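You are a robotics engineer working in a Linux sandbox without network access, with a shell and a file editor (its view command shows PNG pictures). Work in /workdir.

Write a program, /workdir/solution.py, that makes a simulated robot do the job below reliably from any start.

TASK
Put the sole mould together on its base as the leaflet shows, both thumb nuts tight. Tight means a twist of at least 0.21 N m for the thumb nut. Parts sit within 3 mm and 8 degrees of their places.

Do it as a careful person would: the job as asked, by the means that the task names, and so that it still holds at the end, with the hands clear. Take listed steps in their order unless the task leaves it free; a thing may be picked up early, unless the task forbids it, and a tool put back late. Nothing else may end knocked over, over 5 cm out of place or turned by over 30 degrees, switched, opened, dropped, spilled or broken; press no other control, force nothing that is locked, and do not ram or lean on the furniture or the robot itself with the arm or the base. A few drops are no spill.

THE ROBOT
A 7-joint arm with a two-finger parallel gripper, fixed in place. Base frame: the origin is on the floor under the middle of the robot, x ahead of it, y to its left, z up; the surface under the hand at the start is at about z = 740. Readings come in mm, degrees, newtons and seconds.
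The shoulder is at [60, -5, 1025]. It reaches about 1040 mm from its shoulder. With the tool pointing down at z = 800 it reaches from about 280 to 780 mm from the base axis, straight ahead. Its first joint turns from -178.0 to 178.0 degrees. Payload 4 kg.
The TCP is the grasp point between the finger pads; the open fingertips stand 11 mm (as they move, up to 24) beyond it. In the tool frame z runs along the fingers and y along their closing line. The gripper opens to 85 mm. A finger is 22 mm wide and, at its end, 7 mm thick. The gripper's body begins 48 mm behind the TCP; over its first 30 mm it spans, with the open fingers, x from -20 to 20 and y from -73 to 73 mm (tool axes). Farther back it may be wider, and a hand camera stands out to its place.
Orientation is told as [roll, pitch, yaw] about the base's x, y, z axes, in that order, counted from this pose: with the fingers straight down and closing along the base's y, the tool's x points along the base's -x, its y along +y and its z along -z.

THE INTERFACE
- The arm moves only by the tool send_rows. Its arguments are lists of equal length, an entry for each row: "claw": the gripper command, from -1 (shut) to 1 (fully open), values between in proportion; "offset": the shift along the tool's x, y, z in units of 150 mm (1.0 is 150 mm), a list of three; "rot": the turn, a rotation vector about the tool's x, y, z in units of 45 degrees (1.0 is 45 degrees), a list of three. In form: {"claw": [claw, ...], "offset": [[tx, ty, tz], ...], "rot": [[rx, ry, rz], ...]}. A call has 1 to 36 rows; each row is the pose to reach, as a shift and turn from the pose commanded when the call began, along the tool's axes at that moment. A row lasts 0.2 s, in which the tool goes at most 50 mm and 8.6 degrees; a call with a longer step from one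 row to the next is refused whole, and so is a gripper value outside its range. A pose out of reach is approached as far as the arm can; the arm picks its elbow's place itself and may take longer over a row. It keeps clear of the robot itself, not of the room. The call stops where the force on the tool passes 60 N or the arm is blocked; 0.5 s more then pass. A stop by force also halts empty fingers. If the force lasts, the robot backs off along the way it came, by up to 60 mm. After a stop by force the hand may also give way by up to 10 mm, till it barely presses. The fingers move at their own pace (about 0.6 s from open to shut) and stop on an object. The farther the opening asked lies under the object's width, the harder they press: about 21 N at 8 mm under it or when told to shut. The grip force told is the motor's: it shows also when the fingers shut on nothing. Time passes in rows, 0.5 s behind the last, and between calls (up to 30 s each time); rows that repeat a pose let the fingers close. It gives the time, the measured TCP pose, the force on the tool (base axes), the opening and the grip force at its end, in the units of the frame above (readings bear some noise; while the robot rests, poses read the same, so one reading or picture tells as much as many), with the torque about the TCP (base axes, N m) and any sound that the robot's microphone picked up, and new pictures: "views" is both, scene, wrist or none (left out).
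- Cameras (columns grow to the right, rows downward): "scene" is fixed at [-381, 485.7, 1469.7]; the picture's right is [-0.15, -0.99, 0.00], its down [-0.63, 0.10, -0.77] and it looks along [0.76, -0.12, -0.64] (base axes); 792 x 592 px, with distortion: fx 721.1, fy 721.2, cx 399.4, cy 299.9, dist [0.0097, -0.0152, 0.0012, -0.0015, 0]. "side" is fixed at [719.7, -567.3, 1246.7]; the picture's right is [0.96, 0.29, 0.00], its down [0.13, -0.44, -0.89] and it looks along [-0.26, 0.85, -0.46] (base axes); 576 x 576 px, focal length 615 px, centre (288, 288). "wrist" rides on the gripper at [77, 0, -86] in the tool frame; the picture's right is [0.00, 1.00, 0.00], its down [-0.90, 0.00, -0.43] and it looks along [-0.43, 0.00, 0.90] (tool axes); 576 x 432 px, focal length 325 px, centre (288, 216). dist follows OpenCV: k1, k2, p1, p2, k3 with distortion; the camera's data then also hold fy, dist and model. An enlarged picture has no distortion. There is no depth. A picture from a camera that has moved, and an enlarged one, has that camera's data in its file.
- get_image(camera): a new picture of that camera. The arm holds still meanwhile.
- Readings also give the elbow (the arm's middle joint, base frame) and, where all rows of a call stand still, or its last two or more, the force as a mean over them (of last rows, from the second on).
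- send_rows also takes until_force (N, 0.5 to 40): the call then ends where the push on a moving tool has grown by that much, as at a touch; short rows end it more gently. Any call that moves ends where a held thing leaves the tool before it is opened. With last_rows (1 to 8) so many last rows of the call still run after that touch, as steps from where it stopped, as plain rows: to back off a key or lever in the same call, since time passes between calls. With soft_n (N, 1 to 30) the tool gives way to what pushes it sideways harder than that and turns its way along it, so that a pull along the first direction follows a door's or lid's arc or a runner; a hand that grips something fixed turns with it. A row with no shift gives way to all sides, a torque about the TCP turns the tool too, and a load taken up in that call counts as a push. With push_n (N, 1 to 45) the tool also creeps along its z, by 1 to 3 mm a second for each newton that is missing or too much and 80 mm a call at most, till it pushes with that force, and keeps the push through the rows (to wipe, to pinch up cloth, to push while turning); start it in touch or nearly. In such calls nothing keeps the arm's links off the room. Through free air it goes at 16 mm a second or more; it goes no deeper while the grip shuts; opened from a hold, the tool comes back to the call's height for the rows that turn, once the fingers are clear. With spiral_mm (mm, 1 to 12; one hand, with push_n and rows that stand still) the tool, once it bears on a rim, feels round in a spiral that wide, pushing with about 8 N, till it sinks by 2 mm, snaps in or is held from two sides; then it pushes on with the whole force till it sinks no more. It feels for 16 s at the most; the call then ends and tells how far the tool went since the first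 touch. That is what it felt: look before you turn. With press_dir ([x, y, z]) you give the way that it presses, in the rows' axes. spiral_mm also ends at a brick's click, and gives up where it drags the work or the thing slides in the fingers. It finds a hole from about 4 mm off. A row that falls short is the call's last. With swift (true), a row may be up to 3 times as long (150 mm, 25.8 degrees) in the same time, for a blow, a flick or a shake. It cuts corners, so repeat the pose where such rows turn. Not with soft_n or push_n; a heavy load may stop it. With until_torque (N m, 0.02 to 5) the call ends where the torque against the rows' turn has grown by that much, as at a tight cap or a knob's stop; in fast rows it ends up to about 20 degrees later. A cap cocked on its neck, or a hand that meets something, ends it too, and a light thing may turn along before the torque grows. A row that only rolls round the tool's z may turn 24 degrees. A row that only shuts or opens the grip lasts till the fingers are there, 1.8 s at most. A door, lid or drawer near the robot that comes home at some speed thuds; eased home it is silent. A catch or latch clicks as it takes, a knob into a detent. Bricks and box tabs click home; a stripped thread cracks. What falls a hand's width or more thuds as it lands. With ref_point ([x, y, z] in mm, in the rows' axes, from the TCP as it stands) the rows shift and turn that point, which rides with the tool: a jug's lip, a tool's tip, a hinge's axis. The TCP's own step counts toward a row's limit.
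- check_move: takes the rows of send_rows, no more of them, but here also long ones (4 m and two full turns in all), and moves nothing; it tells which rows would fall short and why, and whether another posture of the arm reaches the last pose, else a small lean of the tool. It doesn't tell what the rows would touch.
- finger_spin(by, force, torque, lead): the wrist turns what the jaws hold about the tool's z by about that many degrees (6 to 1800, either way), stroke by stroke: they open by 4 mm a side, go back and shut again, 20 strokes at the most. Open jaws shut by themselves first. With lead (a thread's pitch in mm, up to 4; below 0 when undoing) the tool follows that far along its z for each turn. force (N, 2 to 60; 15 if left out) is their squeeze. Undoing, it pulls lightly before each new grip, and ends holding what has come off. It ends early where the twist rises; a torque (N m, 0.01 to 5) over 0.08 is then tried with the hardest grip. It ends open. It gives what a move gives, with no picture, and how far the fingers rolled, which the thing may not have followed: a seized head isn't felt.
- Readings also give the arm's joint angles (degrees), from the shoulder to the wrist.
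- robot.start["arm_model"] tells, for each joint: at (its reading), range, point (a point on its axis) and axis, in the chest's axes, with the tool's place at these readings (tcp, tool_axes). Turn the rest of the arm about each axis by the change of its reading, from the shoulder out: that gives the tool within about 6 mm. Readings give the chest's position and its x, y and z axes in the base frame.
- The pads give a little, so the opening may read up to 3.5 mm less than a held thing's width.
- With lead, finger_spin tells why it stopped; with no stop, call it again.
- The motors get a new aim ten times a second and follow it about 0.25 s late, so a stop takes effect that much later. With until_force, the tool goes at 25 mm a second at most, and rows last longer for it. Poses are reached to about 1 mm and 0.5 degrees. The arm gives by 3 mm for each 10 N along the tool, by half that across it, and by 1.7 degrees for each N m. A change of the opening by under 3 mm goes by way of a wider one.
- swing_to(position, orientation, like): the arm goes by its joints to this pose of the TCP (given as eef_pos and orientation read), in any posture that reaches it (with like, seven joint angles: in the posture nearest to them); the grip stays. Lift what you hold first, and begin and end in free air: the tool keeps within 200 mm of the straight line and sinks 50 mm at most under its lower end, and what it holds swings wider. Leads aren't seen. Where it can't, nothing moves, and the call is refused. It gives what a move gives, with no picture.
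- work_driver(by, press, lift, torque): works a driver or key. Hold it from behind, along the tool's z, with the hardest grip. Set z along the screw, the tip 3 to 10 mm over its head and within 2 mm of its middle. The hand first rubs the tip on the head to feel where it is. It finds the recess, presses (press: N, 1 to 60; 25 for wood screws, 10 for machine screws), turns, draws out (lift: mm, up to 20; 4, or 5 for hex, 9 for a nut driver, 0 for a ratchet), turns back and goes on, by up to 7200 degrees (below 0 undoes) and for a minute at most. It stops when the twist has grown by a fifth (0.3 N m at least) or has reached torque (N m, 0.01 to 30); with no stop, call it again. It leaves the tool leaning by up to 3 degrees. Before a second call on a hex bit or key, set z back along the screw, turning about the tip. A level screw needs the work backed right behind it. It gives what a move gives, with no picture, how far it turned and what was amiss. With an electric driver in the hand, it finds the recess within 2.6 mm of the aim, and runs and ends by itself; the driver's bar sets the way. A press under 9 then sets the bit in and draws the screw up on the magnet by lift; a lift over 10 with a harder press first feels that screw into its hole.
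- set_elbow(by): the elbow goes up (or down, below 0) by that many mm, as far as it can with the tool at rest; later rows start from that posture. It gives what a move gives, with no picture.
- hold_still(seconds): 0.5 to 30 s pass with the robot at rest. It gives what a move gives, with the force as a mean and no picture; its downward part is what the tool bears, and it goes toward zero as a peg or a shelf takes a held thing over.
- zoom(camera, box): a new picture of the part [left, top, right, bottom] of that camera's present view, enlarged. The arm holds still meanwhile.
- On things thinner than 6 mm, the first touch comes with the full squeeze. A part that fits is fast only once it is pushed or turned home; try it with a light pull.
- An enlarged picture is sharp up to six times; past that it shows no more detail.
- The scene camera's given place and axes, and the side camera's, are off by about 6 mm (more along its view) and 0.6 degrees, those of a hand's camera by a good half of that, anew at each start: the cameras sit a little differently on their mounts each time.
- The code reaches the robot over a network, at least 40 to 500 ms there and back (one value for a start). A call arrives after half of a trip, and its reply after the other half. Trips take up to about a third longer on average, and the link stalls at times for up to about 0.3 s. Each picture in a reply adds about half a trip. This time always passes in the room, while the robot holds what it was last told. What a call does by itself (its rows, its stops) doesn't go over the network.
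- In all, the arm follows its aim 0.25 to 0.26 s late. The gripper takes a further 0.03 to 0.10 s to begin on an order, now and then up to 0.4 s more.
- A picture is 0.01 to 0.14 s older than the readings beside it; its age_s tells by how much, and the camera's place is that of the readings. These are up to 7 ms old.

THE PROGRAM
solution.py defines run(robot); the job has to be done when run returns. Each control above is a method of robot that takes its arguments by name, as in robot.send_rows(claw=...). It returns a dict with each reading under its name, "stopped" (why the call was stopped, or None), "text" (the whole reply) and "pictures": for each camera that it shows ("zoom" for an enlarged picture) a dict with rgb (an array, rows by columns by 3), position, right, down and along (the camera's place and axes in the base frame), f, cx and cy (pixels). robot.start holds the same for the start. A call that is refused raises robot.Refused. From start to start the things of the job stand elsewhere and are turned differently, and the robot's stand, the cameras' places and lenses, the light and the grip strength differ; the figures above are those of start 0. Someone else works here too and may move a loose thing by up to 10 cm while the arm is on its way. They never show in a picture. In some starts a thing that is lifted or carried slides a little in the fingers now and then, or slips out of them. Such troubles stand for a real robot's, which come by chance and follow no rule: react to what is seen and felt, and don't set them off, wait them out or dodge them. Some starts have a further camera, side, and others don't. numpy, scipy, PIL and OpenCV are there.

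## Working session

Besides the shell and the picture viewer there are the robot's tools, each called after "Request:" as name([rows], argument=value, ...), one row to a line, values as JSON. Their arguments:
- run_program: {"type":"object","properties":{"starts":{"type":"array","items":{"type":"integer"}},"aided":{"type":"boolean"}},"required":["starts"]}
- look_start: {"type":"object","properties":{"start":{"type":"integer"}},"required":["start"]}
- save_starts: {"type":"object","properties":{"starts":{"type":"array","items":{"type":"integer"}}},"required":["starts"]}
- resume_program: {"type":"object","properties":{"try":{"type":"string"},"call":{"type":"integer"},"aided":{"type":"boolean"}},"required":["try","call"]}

Start 0 reads:
t: 0.0
eef_pos: [426.5, 171.6, 1057.1]
orientation: [0.0, 0.0, 0.0]
contact_force: [-0.1, 0.1, -0.1]
wrist_torque: [0.01, 0.03, 0.01]
gripper_width: 85.3
grip_force: 0.1
joint angles: [-0.7, 16.5, -34.3, 88.1, 9.4, 78.3, 145.6]
elbow: [178.0, -8.6, 1429.5]
chest position: [-0.1, 0.1, 1024.7]
chest axes: [[1.0, -0.0002, 0.0], [0.0002, 1.0, 0.0], [0.0, 0.0, 1.0]]
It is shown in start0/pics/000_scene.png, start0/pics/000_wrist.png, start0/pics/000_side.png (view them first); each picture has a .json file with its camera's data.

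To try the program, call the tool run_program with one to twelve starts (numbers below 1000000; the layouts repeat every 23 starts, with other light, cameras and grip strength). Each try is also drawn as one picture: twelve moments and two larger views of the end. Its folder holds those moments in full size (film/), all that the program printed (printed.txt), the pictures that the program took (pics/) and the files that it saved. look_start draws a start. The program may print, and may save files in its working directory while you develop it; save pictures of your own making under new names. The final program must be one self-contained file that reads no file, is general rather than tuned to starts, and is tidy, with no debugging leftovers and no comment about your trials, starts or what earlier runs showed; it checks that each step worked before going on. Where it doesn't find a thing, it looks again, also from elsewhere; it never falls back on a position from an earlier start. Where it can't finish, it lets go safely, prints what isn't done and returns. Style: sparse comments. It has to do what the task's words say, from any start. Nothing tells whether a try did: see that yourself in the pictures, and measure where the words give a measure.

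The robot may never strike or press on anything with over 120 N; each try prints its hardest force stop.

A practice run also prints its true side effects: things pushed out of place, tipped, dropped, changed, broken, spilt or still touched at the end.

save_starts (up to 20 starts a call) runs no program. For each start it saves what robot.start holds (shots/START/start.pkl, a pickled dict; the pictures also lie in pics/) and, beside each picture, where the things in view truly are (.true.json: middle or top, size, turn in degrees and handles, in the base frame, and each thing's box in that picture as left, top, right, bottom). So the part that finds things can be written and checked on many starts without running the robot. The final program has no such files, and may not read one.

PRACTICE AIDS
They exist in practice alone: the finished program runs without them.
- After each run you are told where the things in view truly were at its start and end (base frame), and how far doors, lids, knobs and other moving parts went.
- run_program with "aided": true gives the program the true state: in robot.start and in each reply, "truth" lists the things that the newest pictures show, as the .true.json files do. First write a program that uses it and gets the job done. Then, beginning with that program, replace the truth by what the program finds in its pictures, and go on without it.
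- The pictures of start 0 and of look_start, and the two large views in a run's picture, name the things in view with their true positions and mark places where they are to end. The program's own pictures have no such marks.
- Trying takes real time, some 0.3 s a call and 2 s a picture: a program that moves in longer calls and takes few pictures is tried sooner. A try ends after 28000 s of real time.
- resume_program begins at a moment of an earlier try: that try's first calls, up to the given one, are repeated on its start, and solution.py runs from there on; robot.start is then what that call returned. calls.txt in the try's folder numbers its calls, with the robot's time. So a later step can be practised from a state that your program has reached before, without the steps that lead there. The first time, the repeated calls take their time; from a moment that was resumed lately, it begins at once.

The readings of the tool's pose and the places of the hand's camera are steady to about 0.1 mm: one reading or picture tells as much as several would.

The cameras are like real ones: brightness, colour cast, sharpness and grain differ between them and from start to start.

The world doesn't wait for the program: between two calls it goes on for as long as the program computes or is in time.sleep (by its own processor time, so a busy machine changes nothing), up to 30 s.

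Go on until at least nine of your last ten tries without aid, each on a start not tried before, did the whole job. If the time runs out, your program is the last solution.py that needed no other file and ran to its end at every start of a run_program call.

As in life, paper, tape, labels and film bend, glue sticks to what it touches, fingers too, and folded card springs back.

```bash
cd /workdir; ls -laR . | head -50; for f in start0/pics/*.json; do echo $f; cat $f; echo; done; nproc; free -g; python3 -c "import cv2, numpy, scipy; print(cv2.__version__, numpy.__version__, scipy.__version__)"
```

```text
.:
total 16
drwxr-xr-x  4 agent agent 4096 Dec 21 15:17 .
drwxr-xr-x 22 root  root  4096 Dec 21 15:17 ..
drwxr-xr-x  2 agent agent 4096 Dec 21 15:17 pics
drwxr-xr-x  3 agent agent 4096 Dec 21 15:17 start0

./pics:
total 8
drwxr-xr-x 2 agent agent 4096 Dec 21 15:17 .
drwxr-xr-x 4 agent agent 4096 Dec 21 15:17 ..

./start0:
total 12
drwxr-xr-x 3 agent agent 4096 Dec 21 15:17 .
drwxr-xr-x 4 agent agent 4096 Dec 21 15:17 ..
drwxr-xr-x 2 agent agent 4096 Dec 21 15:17 pics

./start0/pics:
total 1448
drwxr-xr-x 2 agent agent   4096 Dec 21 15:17 .
drwxr-xr-x 3 agent agent   4096 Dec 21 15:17 ..
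-rw-r--r-- 1 agent agent    277 Jan  1  1970 000_scene.json
-rw-r--r-- 1 agent agent 616530 Jan  1  1970 000_scene.png
-rw-r--r-- 1 agent agent    196 Jan  1  1970 000_side.json
-rw-r--r-- 1 agent agent 509350 Jan  1  1970 000_side.png
-rw-r--r-- 1 agent agent    194 Jan  1  1970 000_wrist.json
-rw-r--r-- 1 agent agent 327933 Jan  1  1970 000_wrist.png
start0/pics/000_scene.json
{"position": [-381.0, 485.7, 1469.7], "right": [-0.1538, -0.9881, 0.0], "down": [-0.6319, 0.0983, -0.7688], "along": [0.7596, -0.1182, -0.6395], "f": 721.1, "cx": 399.4, "cy": 299.9, "fy": 721.2, "dist": [0.0097, -0.0152, 0.0012, -0.0015, 0], "model": "radial", "age_s": 0.082}
start0/pics/000_side.json
{"position": [719.7, -567.3, 1246.7], "right": [0.9559, 0.2938, 0.0], "down": [0.1338, -0.4355, -0.8902], "along": [-0.2615, 0.8509, -0.4556], "f": 615.4, "cx": 288.0, "cy": 288.0, "age_s": 0.096}
start0/pics/000_wrist.json
{"position": [349.9, 170.7, 1143.5], "right": [0.0002, 1.0, -0.0025], "down": [0.9024, 0.0009, 0.4309], "along": [0.4309, -0.0024, -0.9024], "f": 324.9, "cx": 288.0, "cy": 216.0, "age_s": 0.075}
2
               total        used        free      shared  buff/cache   available
Mem:               3           0           3           0           0           3
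Swap:              0           0           0
4.12.0 2.3.5 1.16.1
```

View /workdir/start0/pics/000_scene.png

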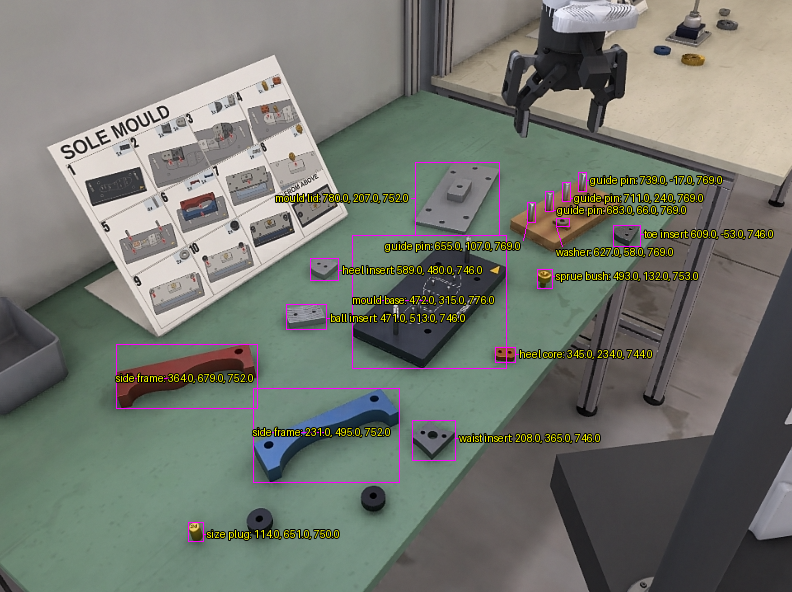

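View /workdir/start0/pics/000_wrist.png

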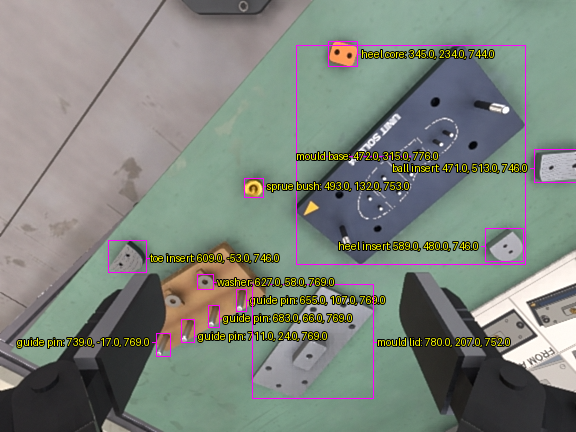

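View /workdir/start0/pics/000_side.png

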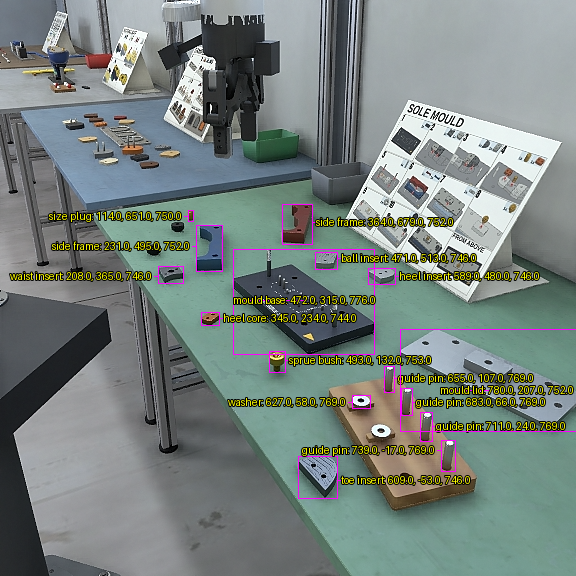

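Request:
save_starts(starts=[0,1,2,3,4,5,6,7,8,9,10,11,12,13,14,15,16,17,18,19])

```text
shots/0: start.pkl, pics/000_scene.true.json, pics/000_wrist.true.json, pics/000_side.true.json
shots/1: start.pkl, pics/000_scene.true.json, pics/000_wrist.true.json, pics/000_side.true.json
shots/2: start.pkl, pics/000_scene.true.json, pics/000_wrist.true.json, pics/000_side.true.json
shots/3: start.pkl, pics/000_scene.true.json, pics/000_wrist.true.json, pics/000_side.true.json
shots/4: start.pkl, pics/000_scene.true.json, pics/000_wrist.true.json, pics/000_side.true.json
shots/5: start.pkl, pics/000_scene.true.json, pics/000_wrist.true.json, pics/000_side.true.json
shots/6: start.pkl, pics/000_scene.true.json, pics/000_wrist.true.json, pics/000_side.true.json
shots/7: start.pkl, pics/000_scene.true.json, pics/000_wrist.true.json, pics/000_side.true.json
shots/8: start.pkl, pics/000_scene.true.json, pics/000_wrist.true.json, pics/000_side.true.json
shots/9: start.pkl, pics/000_scene.true.json, pics/000_wrist.true.json, pics/000_side.true.json
shots/10: start.pkl, pics/000_scene.true.json, pics/000_wrist.true.json, pics/000_side.true.json
shots/11: start.pkl, pics/000_scene.true.json, pics/000_wrist.true.json, pics/000_side.true.json
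shots/12: start.pkl, pics/000_scene.true.json, pics/000_wrist.true.json, pics/000_side.true.json
shots/13: start.pkl, pics/000_scene.true.json, pics/000_wrist.true.json, pics/000_side.true.json
shots/14: start.pkl, pics/000_scene.true.json, pics/000_wrist.true.json, pics/000_side.true.json
shots/15: start.pkl, pics/000_scene.true.json, pics/000_wrist.true.json, pics/000_side.true.json
shots/16: start.pkl, pics/000_scene.true.json, pics/000_wrist.true.json, pics/000_side.true.json
shots/17: start.pkl, pics/000_scene.true.json, pics/000_wrist.true.json, pics/000_side.true.json
shots/18: start.pkl, pics/000_scene.true.json, pics/000_wrist.true.json, pics/000_side.true.json
shots/19: start.pkl, pics/000_scene.true.json, pics/000_wrist.true.json, pics/000_side.true.json
```

```bash
cd /workdir; cat > solution.py <<'E'
import numpy as np, pickle
def run(robot):
    s=robot.start
    for k,v in s.items():
        if k!='pictures': print(k, v)
    print(dir(robot))
    for box in ([40,50,360,340],[50,130,182,240],[130,90,262,200],[200,50,332,160],[90,200,222,310],[180,150,312,260],[230,130,362,240]):
        r=robot.zoom(camera='scene',box=box)
        print({k:v for k,v in r['pictures']['zoom'].items() if k!='rgb'}, r['pictures']['zoom']['rgb'].shape)
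    print(r)
E
```

```text
(no output)
```

Request:
run_program(starts=[0], aided=true)

```text
start 0: the program ran to its end; ended at 3 s after 7 calls; force stops 0; side effects: none; picture: runs/002_start0/film.png
truly, at the start (base frame, mm): mould base middle [472.0, 315.0, 776.0], turned -42.0 degrees; heel insert middle [589.0, 480.0, 746.0], turned -133.0 degrees; waist insert middle [208.0, 365.0, 746.0], turned -139.0 degrees; ball insert middle [471.0, 513.0, 746.0], turned -175.0 degrees; toe insert middle [609.0, -53.0, 746.0], turned 49.0 degrees; heel core middle [345.0, 234.0, 744.0], turned 76.0 degrees; size plug middle [114.0, 651.0, 750.0], turned -97.0 degrees; guide pin middle [655.0, 107.0, 769.0], turned -56.0 degrees; guide pin middle [683.0, 66.0, 769.0], turned -56.0 degrees; guide pin middle [711.0, 24.0, 769.0], turned -56.0 degrees; guide pin middle [739.0, -17.0, 769.0], turned -56.0 degrees; side frame middle [231.0, 495.0, 752.0], turned 112.0 degrees; side frame middle [364.0, 679.0, 752.0], turned -80.0 degrees; mould lid middle [780.0, 207.0, 752.0], turned 150.0 degrees; sprue bush middle [493.0, 132.0, 753.0], turned 55.0 degrees; washer middle [627.0, 58.0, 769.0], turned -56.0 degrees
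truly, at the end (base frame, mm): mould base middle [472.0, 315.0, 776.0], turned -42.0 degrees; heel insert middle [589.0, 480.0, 746.0], turned -133.0 degrees; waist insert middle [208.0, 365.0, 746.0], turned -139.0 degrees; ball insert middle [471.0, 513.0, 746.0], turned -175.0 degrees; toe insert middle [609.0, -53.0, 746.0], turned 49.0 degrees; heel core middle [345.0, 234.0, 744.0], turned 76.0 degrees; size plug middle [114.0, 651.0, 750.0], turned -97.0 degrees; guide pin middle [655.0, 107.0, 769.0], turned -56.0 degrees; guide pin middle [683.0, 66.0, 769.0], turned -56.0 degrees; guide pin middle [711.0, 24.0, 769.0], turned -56.0 degrees; guide pin middle [739.0, -17.0, 769.0], turned -56.0 degrees; side frame middle [231.0, 495.0, 752.0], turned 112.0 degrees; side frame middle [364.0, 679.0, 752.0], turned -80.0 degrees; mould lid middle [780.0, 207.0, 752.0], turned 150.0 degrees; sprue bush middle [493.0, 132.0, 753.0], turned 55.0 degrees; washer middle [627.0, 58.0, 769.0], turned -56.0 degrees
], 'size': [10.0, 10.0, 51.0], 'yaw': -56.0, 'tilt': 0, 'foot_top_z': [744.0, 795.0]}, {'name': 'guide pin', 'centre': [683.0, 66.0, 769.0], 'size': [10.0, 10.0, 51.0], 'yaw': -56.0, 'tilt': 0, 'foot_top_z': [744.0, 795.0]}, {'name': 'guide pin', 'centre': [711.0, 24.0, 769.0], 'size': [10.0, 10.0, 51.0], 'yaw': -56.0, 'tilt': 0, 'foot_top_z': [744.0, 795.0]}, {'name': 'guide pin', 'centre': [739.0, -17.0, 769.0], 'size': [10.0, 10.0, 51.0], 'yaw': -56.0, 'tilt': 0, 'foot_top_z': [744.0, 795.0]}, {'name': 'side frame', 'centre': [231.0, 495.0, 752.0], 'size': [180.0, 48.0, 24.0], 'yaw': 112.0, 'tilt': 0, 'foot_top_z': [740.0, 764.0]}, {'name': 'side frame', 'centre': [364.0, 679.0, 752.0], 'size': [180.0, 48.0, 24.0], 'yaw': -80.0, 'tilt': 0, 'foot_top_z': [740.0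, 764.0]}, {'name': 'mould lid', 'centre': [780.0, 207.0, 752.0], 'size': [236.0, 96.0, 24.0], 'yaw': 150.0, 'tilt': 0, 'foot_top_z': [740.0, 764.0]}, {'name': 'sprue bush', 'centre': [493.0, 132.0, 753.0], 'size': [22.0, 22.0, 26.0], 'yaw': 55.0, 'tilt': 0, 'foot_top_z': [740.0, 766.0]}, {'name': 'washer', 'centre': [627.0, 58.0, 769.0], 'size': [22.0, 22.0, 4.0], 'yaw': -56.0, 'tilt': 0, 'foot_top_z': [767.0, 771.0]}], 'pictures': {'zoom': {'position': array([-381. ,  485.7, 1469.7]), 'right': array([-0.1538, -0.9881,  0.    ]), 'down': array([-0.6319,  0.0983, -0.7688]), 'along': array([ 0.7596, -0.1182, -0.6395]), 'f': 3852.9, 'cx': 947.4, 'cy': 907.5, 'age_s': 0.08, 'rgb': array([[[129, 126, 121],
        [ 77,  74,  70],
        [ 80,  77,  73],
        ...,
        [ 76,  92,  80],
        [ 75,  93,  79],
        [ 74,  92,  78]],

       [[125, 121, 117],
        [ 83,  80,  77],
        [ 51,  48,  45],
        ...,
        [ 75,  92,  78],
        [ 75,  92,  78],
        [ 74,  92,  77]],

       [[126, 122, 117],
        [110, 106, 102],
        [ 39,  36,  33],
        ...,
        [ 75,  92,  78],
        [ 75,  92,  78],
        [ 73,  91,  77]],

       ...,

       [[181, 173, 169],
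        [181, 173, 168],
        [180, 173, 168],
        ...,
        [ 87, 110,  94],
        [ 88, 110,  96],
        [ 87, 110,  96]],

       [[183, 176, 170],
        [180, 174, 169],
        [179, 173, 168],
        ...,
        [ 87, 110,  94],
        [ 87, 109,  95],
        [ 88, 110,  96]],

       [[181, 174, 168],
        [180, 174, 169],
        [180, 174, 169],
        ...,
        [ 89, 110,  95],
        [ 88, 109,  95],
        [ 89, 111,  97]]], shape=(588, 792, 3), dtype=uint8)}}}
```

```bash
cd /workdir; ls -R runs | head -60; head -c 7000 runs/002_start0/printed.txt; cat runs/002_start0/calls.txt; cat shots/0/pics/000_scene.true.json
```

```text
runs:
002_start0

runs/002_start0:
calls.txt
film
film.png
pics
printed.txt
solution.py

runs/002_start0/film:
00_0s.png
01_0s.png
02_0s.png
03_0s.png
04_0s.png
05_0s.png
06_3s.png
07_3s.png
08_3s.png
09_3s.png
10_3s.png
11_3s.png

runs/002_start0/pics:
000_scene.json
000_scene.png
000_side.json
000_side.png
000_wrist.json
000_wrist.png
001_zoom.json
001_zoom.png
002_zoom.json
002_zoom.png
003_zoom.json
003_zoom.png
004_zoom.json
004_zoom.png
005_zoom.json
005_zoom.png
006_zoom.json
006_zoom.png
007_zoom.json
007_zoom.png
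stopped None
text t: 0.0
eef_pos: [426.5, 171.6, 1057.1]
orientation: [0.0, 0.0, 0.0]
contact_force: [-0.1, 0.1, -0.1]
wrist_torque: [0.01, 0.03, 0.01]
gripper_width: 85.3
grip_force: 0.1
joint angles: [-0.7, 16.5, -34.3, 88.1, 9.4, 78.3, 145.6]
elbow: [178.0, -8.6, 1429.5]
chest position: [-0.1, 0.1, 1024.7]
chest axes: [[1.0, -0.0002, 0.0], [0.0002, 1.0, 0.0], [0.0, 0.0, 1.0]]
t 0.0
eef_pos [426.5, 171.6, 1057.1]
orientation [0.0, 0.0, 0.0]
contact_force [-0.1, 0.1, -0.1]
wrist_torque [0.01, 0.03, 0.01]
gripper_width 85.3
grip_force 0.1
joint angles [-0.7, 16.5, -34.3, 88.1, 9.4, 78.3, 145.6]
elbow [178.0, -8.6, 1429.5]
chest position [-0.1, 0.1, 1024.7]
chest axes [[1.0, -0.0002, 0.0], [0.0002, 1.0, 0.0], [0.0, 0.0, 1.0]]
truth [{'name': 'mould base', 'centre': [472.0, 315.0, 776.0], 'size': [256.0, 124.0, 72.0], 'yaw': -42.0, 'tilt': 0, 'foot_top_z': [740.0, 812.0]}, {'name': 'heel insert', 'centre': [589.0, 480.0, 746.0], 'size': [41.0, 39.0, 12.0], 'yaw': -133.0, 'tilt': 0, 'foot_top_z': [740.0, 752.0]}, {'name': 'waist insert', 'centre': [208.0, 365.0, 746.0], 'size': [37.0, 47.0, 12.0], 'yaw': -139.0, 'tilt': 0, 'foot_top_z': [740.0, 752.0]}, {'name': 'ball insert', 'centre': [471.0, 513.0, 746.0], 'size': [35.0, 57.0, 12.0], 'yaw': -175.0, 'tilt': 0, 'foot_top_z': [740.0, 752.0]}, {'name': 'toe insert', 'centre': [609.0, -53.0, 746.0], 'size': [35.0, 54.0, 12.0], 'yaw': 49.0, 'tilt': 0, 'foot_top_z': [740.0, 752.0]}, {'name': 'heel core', 'centre': [345.0, 234.0, 744.0], 'size': [28.0, 20.0, 9.0], 'yaw': 76.0, 'tilt': 0, 'foot_top_z': [740.0, 749.0]}, {'name': 'size plug', 'centre': [114.0, 651.0, 750.0], 'size': [12.0, 12.0, 21.0], 'yaw': -97.0, 'tilt': 0, 'foot_top_z': [740.0, 761.0]}, {'name': 'guide pin', 'centre': [655.0, 107.0, 769.0], 'size': [10.0, 10.0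, 51.0], 'yaw': -56.0, 'tilt': 0, 'foot_top_z': [744.0, 795.0]}, {'name': 'guide pin', 'centre': [683.0, 66.0, 769.0], 'size': [10.0, 10.0, 51.0], 'yaw': -56.0, 'tilt': 0, 'foot_top_z': [744.0, 795.0]}, {'name': 'guide pin', 'centre': [711.0, 24.0, 769.0], 'size': [10.0, 10.0, 51.0], 'yaw': -56.0, 'tilt': 0, 'foot_top_z': [744.0, 795.0]}, {'name': 'guide pin', 'centre': [739.0, -17.0, 769.0], 'size': [10.0, 10.0, 51.0], 'yaw': -56.0, 'tilt': 0, 'foot_top_z': [744.0, 795.0]}, {'name': 'side frame', 'centre': [231.0, 495.0, 752.0], 'size': [180.0, 48.0, 24.0], 'yaw': 112.0, 'tilt': 0, 'foot_top_z': [740.0, 764.0]}, {'name': 'side frame', 'centre': [364.0, 679.0, 752.0], 'size': [180.0, 48.0, 24.0], 'yaw': -80.0, 'tilt': 0, 'foot_top_z': [740.0, 764.0]}, {'name': 'mould lid', 'centre': [780.0, 207.0, 752.0], 'size': [236.0, 96.0, 24.0], 'yaw': 150.0, 'tilt': 0, 'foot_top_z': [740.0, 764.0]}, {'name': 'sprue bush', 'centre': [493.0, 132.0, 753.0], 'size': [22.0, 22.0, 26.0], 'yaw': 55.0, 'tilt': 0, 'foot_top_z': [740.0, 766.0]}, {'name': 'washer', 'centre': [627.0, 58.0, 769.0], 'size': [22.0, 22.0, 4.0], 'yaw': -56.0, 'tilt': 0, 'foot_top_z': [767.0, 771.0]}]
arm_model {'at': [-0.71, 16.54, -34.31, 88.09, 9.43, 78.29, 145.56], 'range': [[-175.0, 175.0], [-126.0, 126.0], [-175.0, 175.0], [2.0, 145.0], [-175.0, 175.0], [-117.0, 117.0], [-175.0, 175.0]], 'point': [[60.0, 0.0, -128.4], [59.9, -5.4, 0.0], [119.7, -12.5, 201.7], [176.2, -7.9, 404.4], [341.2, 112.8, 363.1], [426.7, 171.5, 341.6], [426.6, 171.7, 174.1]], 'axis': [[0.0, 0.0, 1.0], [0.0123, 0.9999, 0.0], [-0.2846, 0.0035, -0.9586], [-0.5302, 0.8325, 0.1605], [-0.8077, -0.5535, 0.203], [-0.5653, 0.8249, 0.0], [0.0, 0.0001, 1.0]], 'slides': [False, False, False, False, False, False, False], 'tcp': [426.5, 171.7, 32.1],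 'tool_axes': [[-1.0, 0.0003, 0.0], [0.0003, 1.0, -0.0001], [0.0, -0.0001, -1.0]]}
['Refused', '__class__', '__delattr__', '__dict__', '__dir__', '__doc__', '__eq__', '__firstlineno__', '__format__', '__ge__', '__getattr__', '__getattribute__', '__getstate__', '__gt__', '__hash__', '__init__', '__init_subclass__', '__le__', '__lt__', '__module__', '__ne__', '__new__', '__reduce__', '__reduce_ex__', '__repr__', '__setattr__', '__sizeof__', '__static_attributes__', '__str__', '__subclasshook__', '__weakref__', '_answer', '_n', 'start']
{'position': array([-381. ,  485.7, 1469.7]), 'right': array([-0.1538, -0.9881,  0.    ]), 'down': array([-0.6319,  0.0983, -0.7688]), 'along': array([ 0.7596, -0.1182, -0.6395]), 'f': 1461.7, 'cx': 798.7, 'cy': 506.4, 'age_s': 0.085} (588, 792, 3)
{'position': array([-381. ,  485.7, 1469.7]), 'right': array([-0.1538, -0.9881,  0.    ]), 'down': array([-0.6319,  0.0983, -0.7688]), 'along': array([ 0.7596, -0.1182, -0.6395]), 'f': 3855.8, 'cx': 1906.8, 'cy': 907.7, 'age_s': 0.102} (588, 792, 3)
{'position': array([-381. ,  485.7, 1469.7]), 'right': array([-0.1538, -0.9881,  0.    ]), 'down': array([-0.6319,  0.0983, -0.7688]), 'along': array([ 0.7596, -0.1182, -0.6395]), 'f': 3852.9, 'cx': 1480.3, 'cy': 1121.0, 'age_s': 0.085} (588, 792, 3)
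{'position': array([-381. ,  485.7, 1469.7]), 'right': array([-0.1538, -0.9881,  0.    ]), 'down': array([-0.6319,  0.0983, -0.7688]), 'along': array([ 0.7596, -0.1182, -0.6395]), 'f': 3850.1, 'cx': 1106.7, 'cy': 1333.9, 'age_s': 0.101} (588, 792, 3)
{'position': array([-381. ,  485.7, 1469.7]), 'right': array([-0.1538, -0.9881,  0.    ]), 'down': array([-0.6319,  0.0983, -0.7688]), 'along': array([ 0.7596, -0.1182, -0.6395]), 'f': 3855.8, 'cx': 1694.0, 'cy': 533.8, 'age_s': 0.07} (588, 792, 3)
{'position': array([-381. ,  485.7, 1469.7]), 'right': array([-0.1538, -0.9881,  0.    ]), 'down': array([-0.6319,  0.0983, -0.7688]), 'along': array([ 0.7596, -0.1182, -0.6395]), 'f': 3852.9, 'cx': 1214.2, 'cy': 800.5, 'age_s': 0.087} (588, 792, 3)
{'position': array([-381. ,  485.7, 1469.7]), 'right': array([-0.1538, -0.9881,  0.    ]), 'down': array([-0.6319,  0.0983, -0.7688]), 'along': array([ 0.7596, -0.1182, -0.6395]), 'f': 3852.9, 'cx': 947.4, 'cy': 907.5, 'age_s': 0.08} (588, 792, 3)
{'stopped': None, 'text': '5.34 times; it has an f, cx and cy of its own', '5.34 times; it has an f, cx and cy of its own': '', 'truth': [{'name': 'mould base', 'centre': [472.0, 315.0, 776.0], 'size': [256.0, 124.0, 72.0], 'yaw': -42.0, 'tilt': 0, 'foot_top_z': [740.0, 812.0]}, {'name': 'heel insert', 'centre': [589.0, 480.0, 746.0], 'size': [41.0, 39.0, 12.0], 'yaw': -133.0, 'tilt': 0, 'foot_top_z': [740.0, 752.0]}, {'name': 'waist insert', 'centre': [208.0, 365.0, 746.0], 'size': [37.0, 47.0, 12.0], 'yaw': -139.0, 'tilt': 0, 'foot_top_z': [740.0, 752.0]}, {'name': 'ball insert', 'centre': [471.0, 513.0, 746.0], 'size': [35.0, 57.0, 12.0], 'yaw': -175.0, 'tilt': 0, 'foot_top_z': [740.0, 752.0]}, {'name': 'toe insert', 'centre': [609.0, -53.0, 746.0], 'size': [35.0, 54.0, 12.0], 'yaw': 49.0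, 'tilt': 0, 'foot_top_z': [740.0, 752.0]}, {'name': 'heel core', 'centre': [345.0, 234.0, 744.0], 'size': [28.0, 20.0, 9.0], 'yaw': 76.0, 'tilt': 0, 'foot_top_z': [740.0, 749.0]}, {'name': 'size plug', 'centre': [114.0, 651.0, 750.0], 'size': [12.0, 12.0, 21.0], 'yaw': -97.0, 'tilt': 0, 'foot_top_z': [740.01 0.2 s zoom
2 0.5 s zoom
3 0.9 s zoom
4 1.2 s zoom
5 1.6 s zoom
6 1.9 s zoom
7 2.3 s zoom
{"time_s": 0.0, "things": [{"name": "mould base", "centre": [472.0, 315.0, 776.0], "size": [256.0, 124.0, 72.0], "yaw": -42.0, "tilt": 0, "foot_top_z": [740.0, 812.0], "box": [352, 235, 506, 368]}, {"name": "heel insert", "centre": [589.0, 480.0, 746.0], "size": [41.0, 39.0, 12.0], "yaw": -133.0, "tilt": 0, "foot_top_z": [740.0, 752.0], "box": [310, 258, 338, 280]}, {"name": "waist insert", "centre": [208.0, 365.0, 746.0], "size": [37.0, 47.0, 12.0], "yaw": -139.0, "tilt": 0, "foot_top_z": [740.0, 752.0], "box": [412, 420, 455, 460]}, {"name": "ball insert", "centre": [471.0, 513.0, 746.0], "size": [35.0, 57.0, 12.0], "yaw": -175.0, "tilt": 0, "foot_top_z": [740.0, 752.0], "box": [286, 304, 326, 329]}, {"name": "toe insert", "centre": [609.0, -53.0, 746.0], "size": [35.0, 54.0, 12.0], "yaw": 49.0, "tilt": 0, "foot_top_z": [740.0, 752.0], "box": [613, 225, 640, 246]}, {"name": "heel core", "centre": [345.0, 234.0, 744.0], "size": [28.0, 20.0, 9.0], "yaw": 76.0, "tilt": 0, "foot_top_z": [740.0, 749.0], "box": [495, 347, 515, 362]}, {"name": "size plug", "centre": [114.0, 651.0, 750.0], "size": [12.0, 12.0, 21.0], "yaw": -97.0, "tilt": 0, "foot_top_z": [740.0, 761.0], "box": [188, 522, 203, 541]}, {"name": "guide pin", "centre": [655.0, 107.0, 769.0], "size": [10.0, 10.0, 51.0], "yaw": -56.0, "tilt": 0, "foot_top_z": [744.0, 795.0], "box": [527, 202, 535, 222]}, {"name": "guide pin",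 "centre": [683.0, 66.0, 769.0], "size": [10.0, 10.0, 51.0], "yaw": -56.0, "tilt": 0, "foot_top_z": [744.0, 795.0], "box": [545, 191, 553, 211]}, {"name": "guide pin", "centre": [711.0, 24.0, 769.0], "size": [10.0, 10.0, 51.0], "yaw": -56.0, "tilt": 0, "foot_top_z": [744.0, 795.0], "box": [562, 182, 570, 201]}, {"name": "guide pin", "centre": [739.0, -17.0, 769.0], "size": [10.0, 10.0, 51.0], "yaw": -56.0, "tilt": 0, "foot_top_z": [744.0, 795.0], "box": [578, 172, 586, 191]}, {"name": "side frame", "centre": [231.0, 495.0, 752.0], "size": [180.0, 48.0, 24.0], "yaw": 112.0, "tilt": 0, "foot_top_z": [740.0, 764.0], "box": [253, 388, 399, 482]}, {"name": "side frame", "centre": [364.0, 679.0, 752.0], "size": [180.0, 48.0, 24.0], "yaw": -80.0, "tilt": 0, "foot_top_z": [740.0, 764.0], "box": [116, 344, 257, 408]}, {"name": "mould lid", "centre": [780.0, 207.0, 752.0], "size": [236.0, 96.0, 24.0], "yaw": 150.0, "tilt": 0, "foot_top_z": [740.0, 764.0], "box": [415, 162, 499, 235]}, {"name": "sprue bush", "centre": [493.0, 132.0, 753.0], "size": [22.0, 22.0, 26.0], "yaw": 55.0, "tilt": 0, "foot_top_z": [740.0, 766.0], "box": [537, 269, 552, 288]}, {"name": "washer", "centre": [627.0, 58.0, 769.0], "size": [22.0, 22.0, 4.0], "yaw": -56.0, "tilt": 0, "foot_top_z": [767.0, 771.0], "box": [556, 218, 569, 226]}]}
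```

View /workdir/runs/002_start0/pics/001_zoom.png

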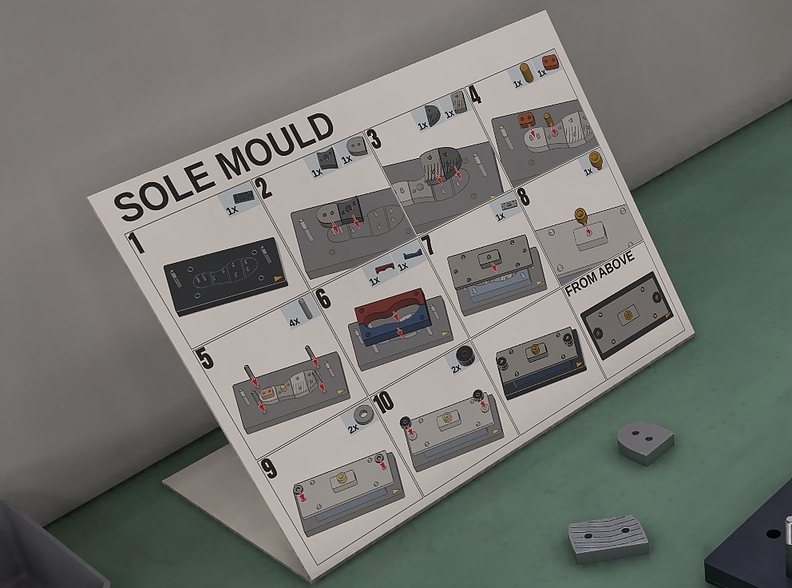

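View /workdir/runs/002_start0/pics/002_zoom.png

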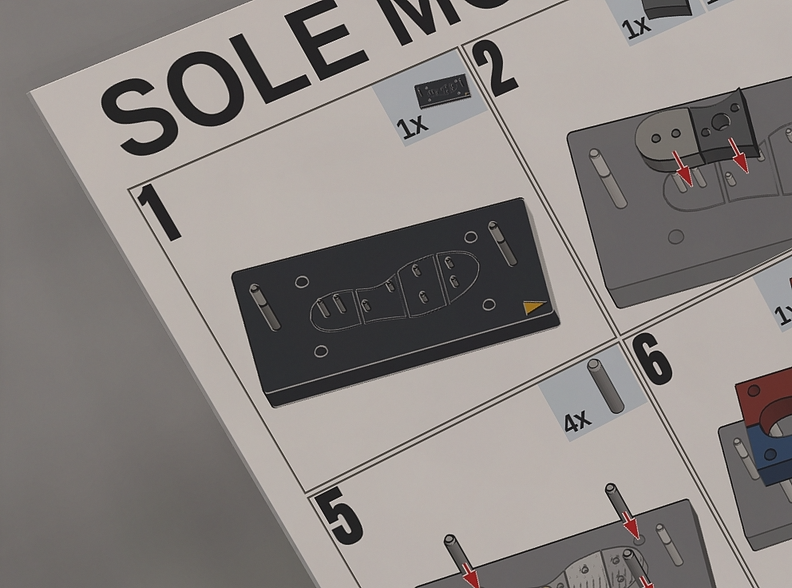

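View /workdir/runs/002_start0/film.png

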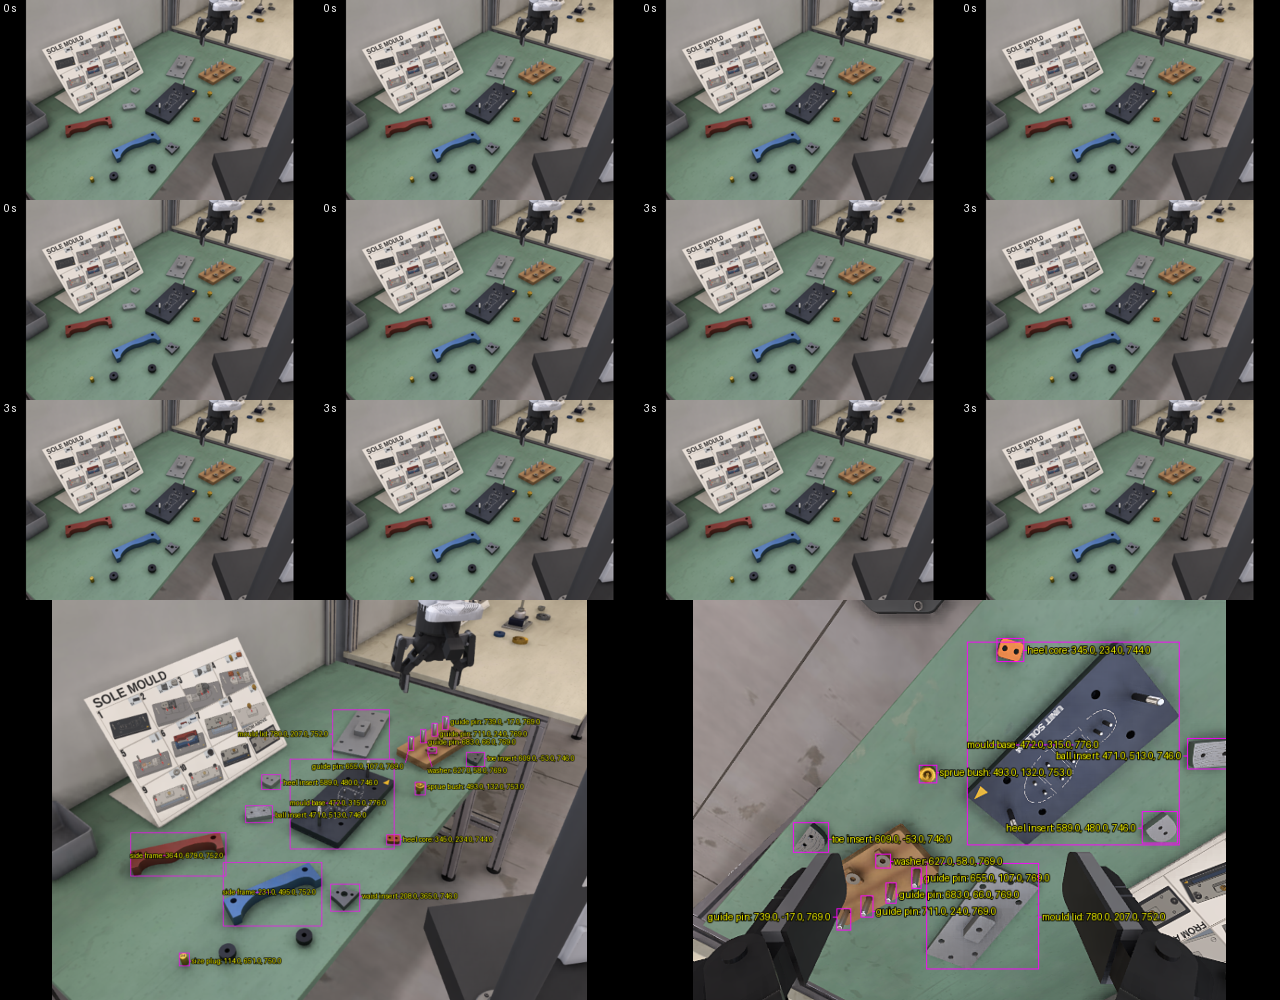

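```bash
cd /workdir; mkdir -p tmp; cat > tmp/mont.py <<'E'
import cv2, numpy as np, sys
def mont(files, cols, out, scale=1.0, labels=None):
    ims=[cv2.imread(f) if isinstance(f,str) else f for f in files]
    h=max(i.shape[0] for i in ims); w=max(i.shape[1] for i in ims)
    rows=(len(ims)+cols-1)//cols
    M=np.zeros((rows*h,cols*w,3),np.uint8)
    for k,i in enumerate(ims):
        i=i.copy()
        if labels: cv2.putText(i,str(labels[k]),(5,20),0,0.7,(0,255,255),2)
        M[k//cols*h:k//cols*h+i.shape[0],k%cols*w:k%cols*w+i.shape[1]]=i
    if scale!=1: M=cv2.resize(M,None,fx=scale,fy=scale,interpolation=cv2.INTER_AREA if scale<1 else cv2.INTER_CUBIC)
    cv2.imwrite(out,M)
if __name__=='__main__':
    mont(sys.argv[4:],int(sys.argv[2]),sys.argv[1],float(sys.argv[3]),labels=[f.split('/')[-1][:-4] for f in sys.argv[4:]])
E
cd tmp; python3 -c "
from mont import *
import os
for a in range(0,20,6):
    S=list(range(a,min(a+6,20)))
    mont([f'../shots/{s}/pics/000_scene.png' for s in S],3,f'm{a}.png',0.8,S)
print([os.listdir(f'../shots/{s}/pics') for s in (0,1)])
"
```

```text
[['000_wrist.true.json', '000_scene.png', '000_side.true.json', '000_wrist.json', '000_scene.json', '000_scene.true.json', '000_wrist.png', '000_side.json', '000_side.png'], ['000_wrist.true.json', '000_scene.png', '000_side.true.json', '000_wrist.json', '000_scene.json', '000_scene.true.json', '000_wrist.png', '000_side.json', '000_side.png']]
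```

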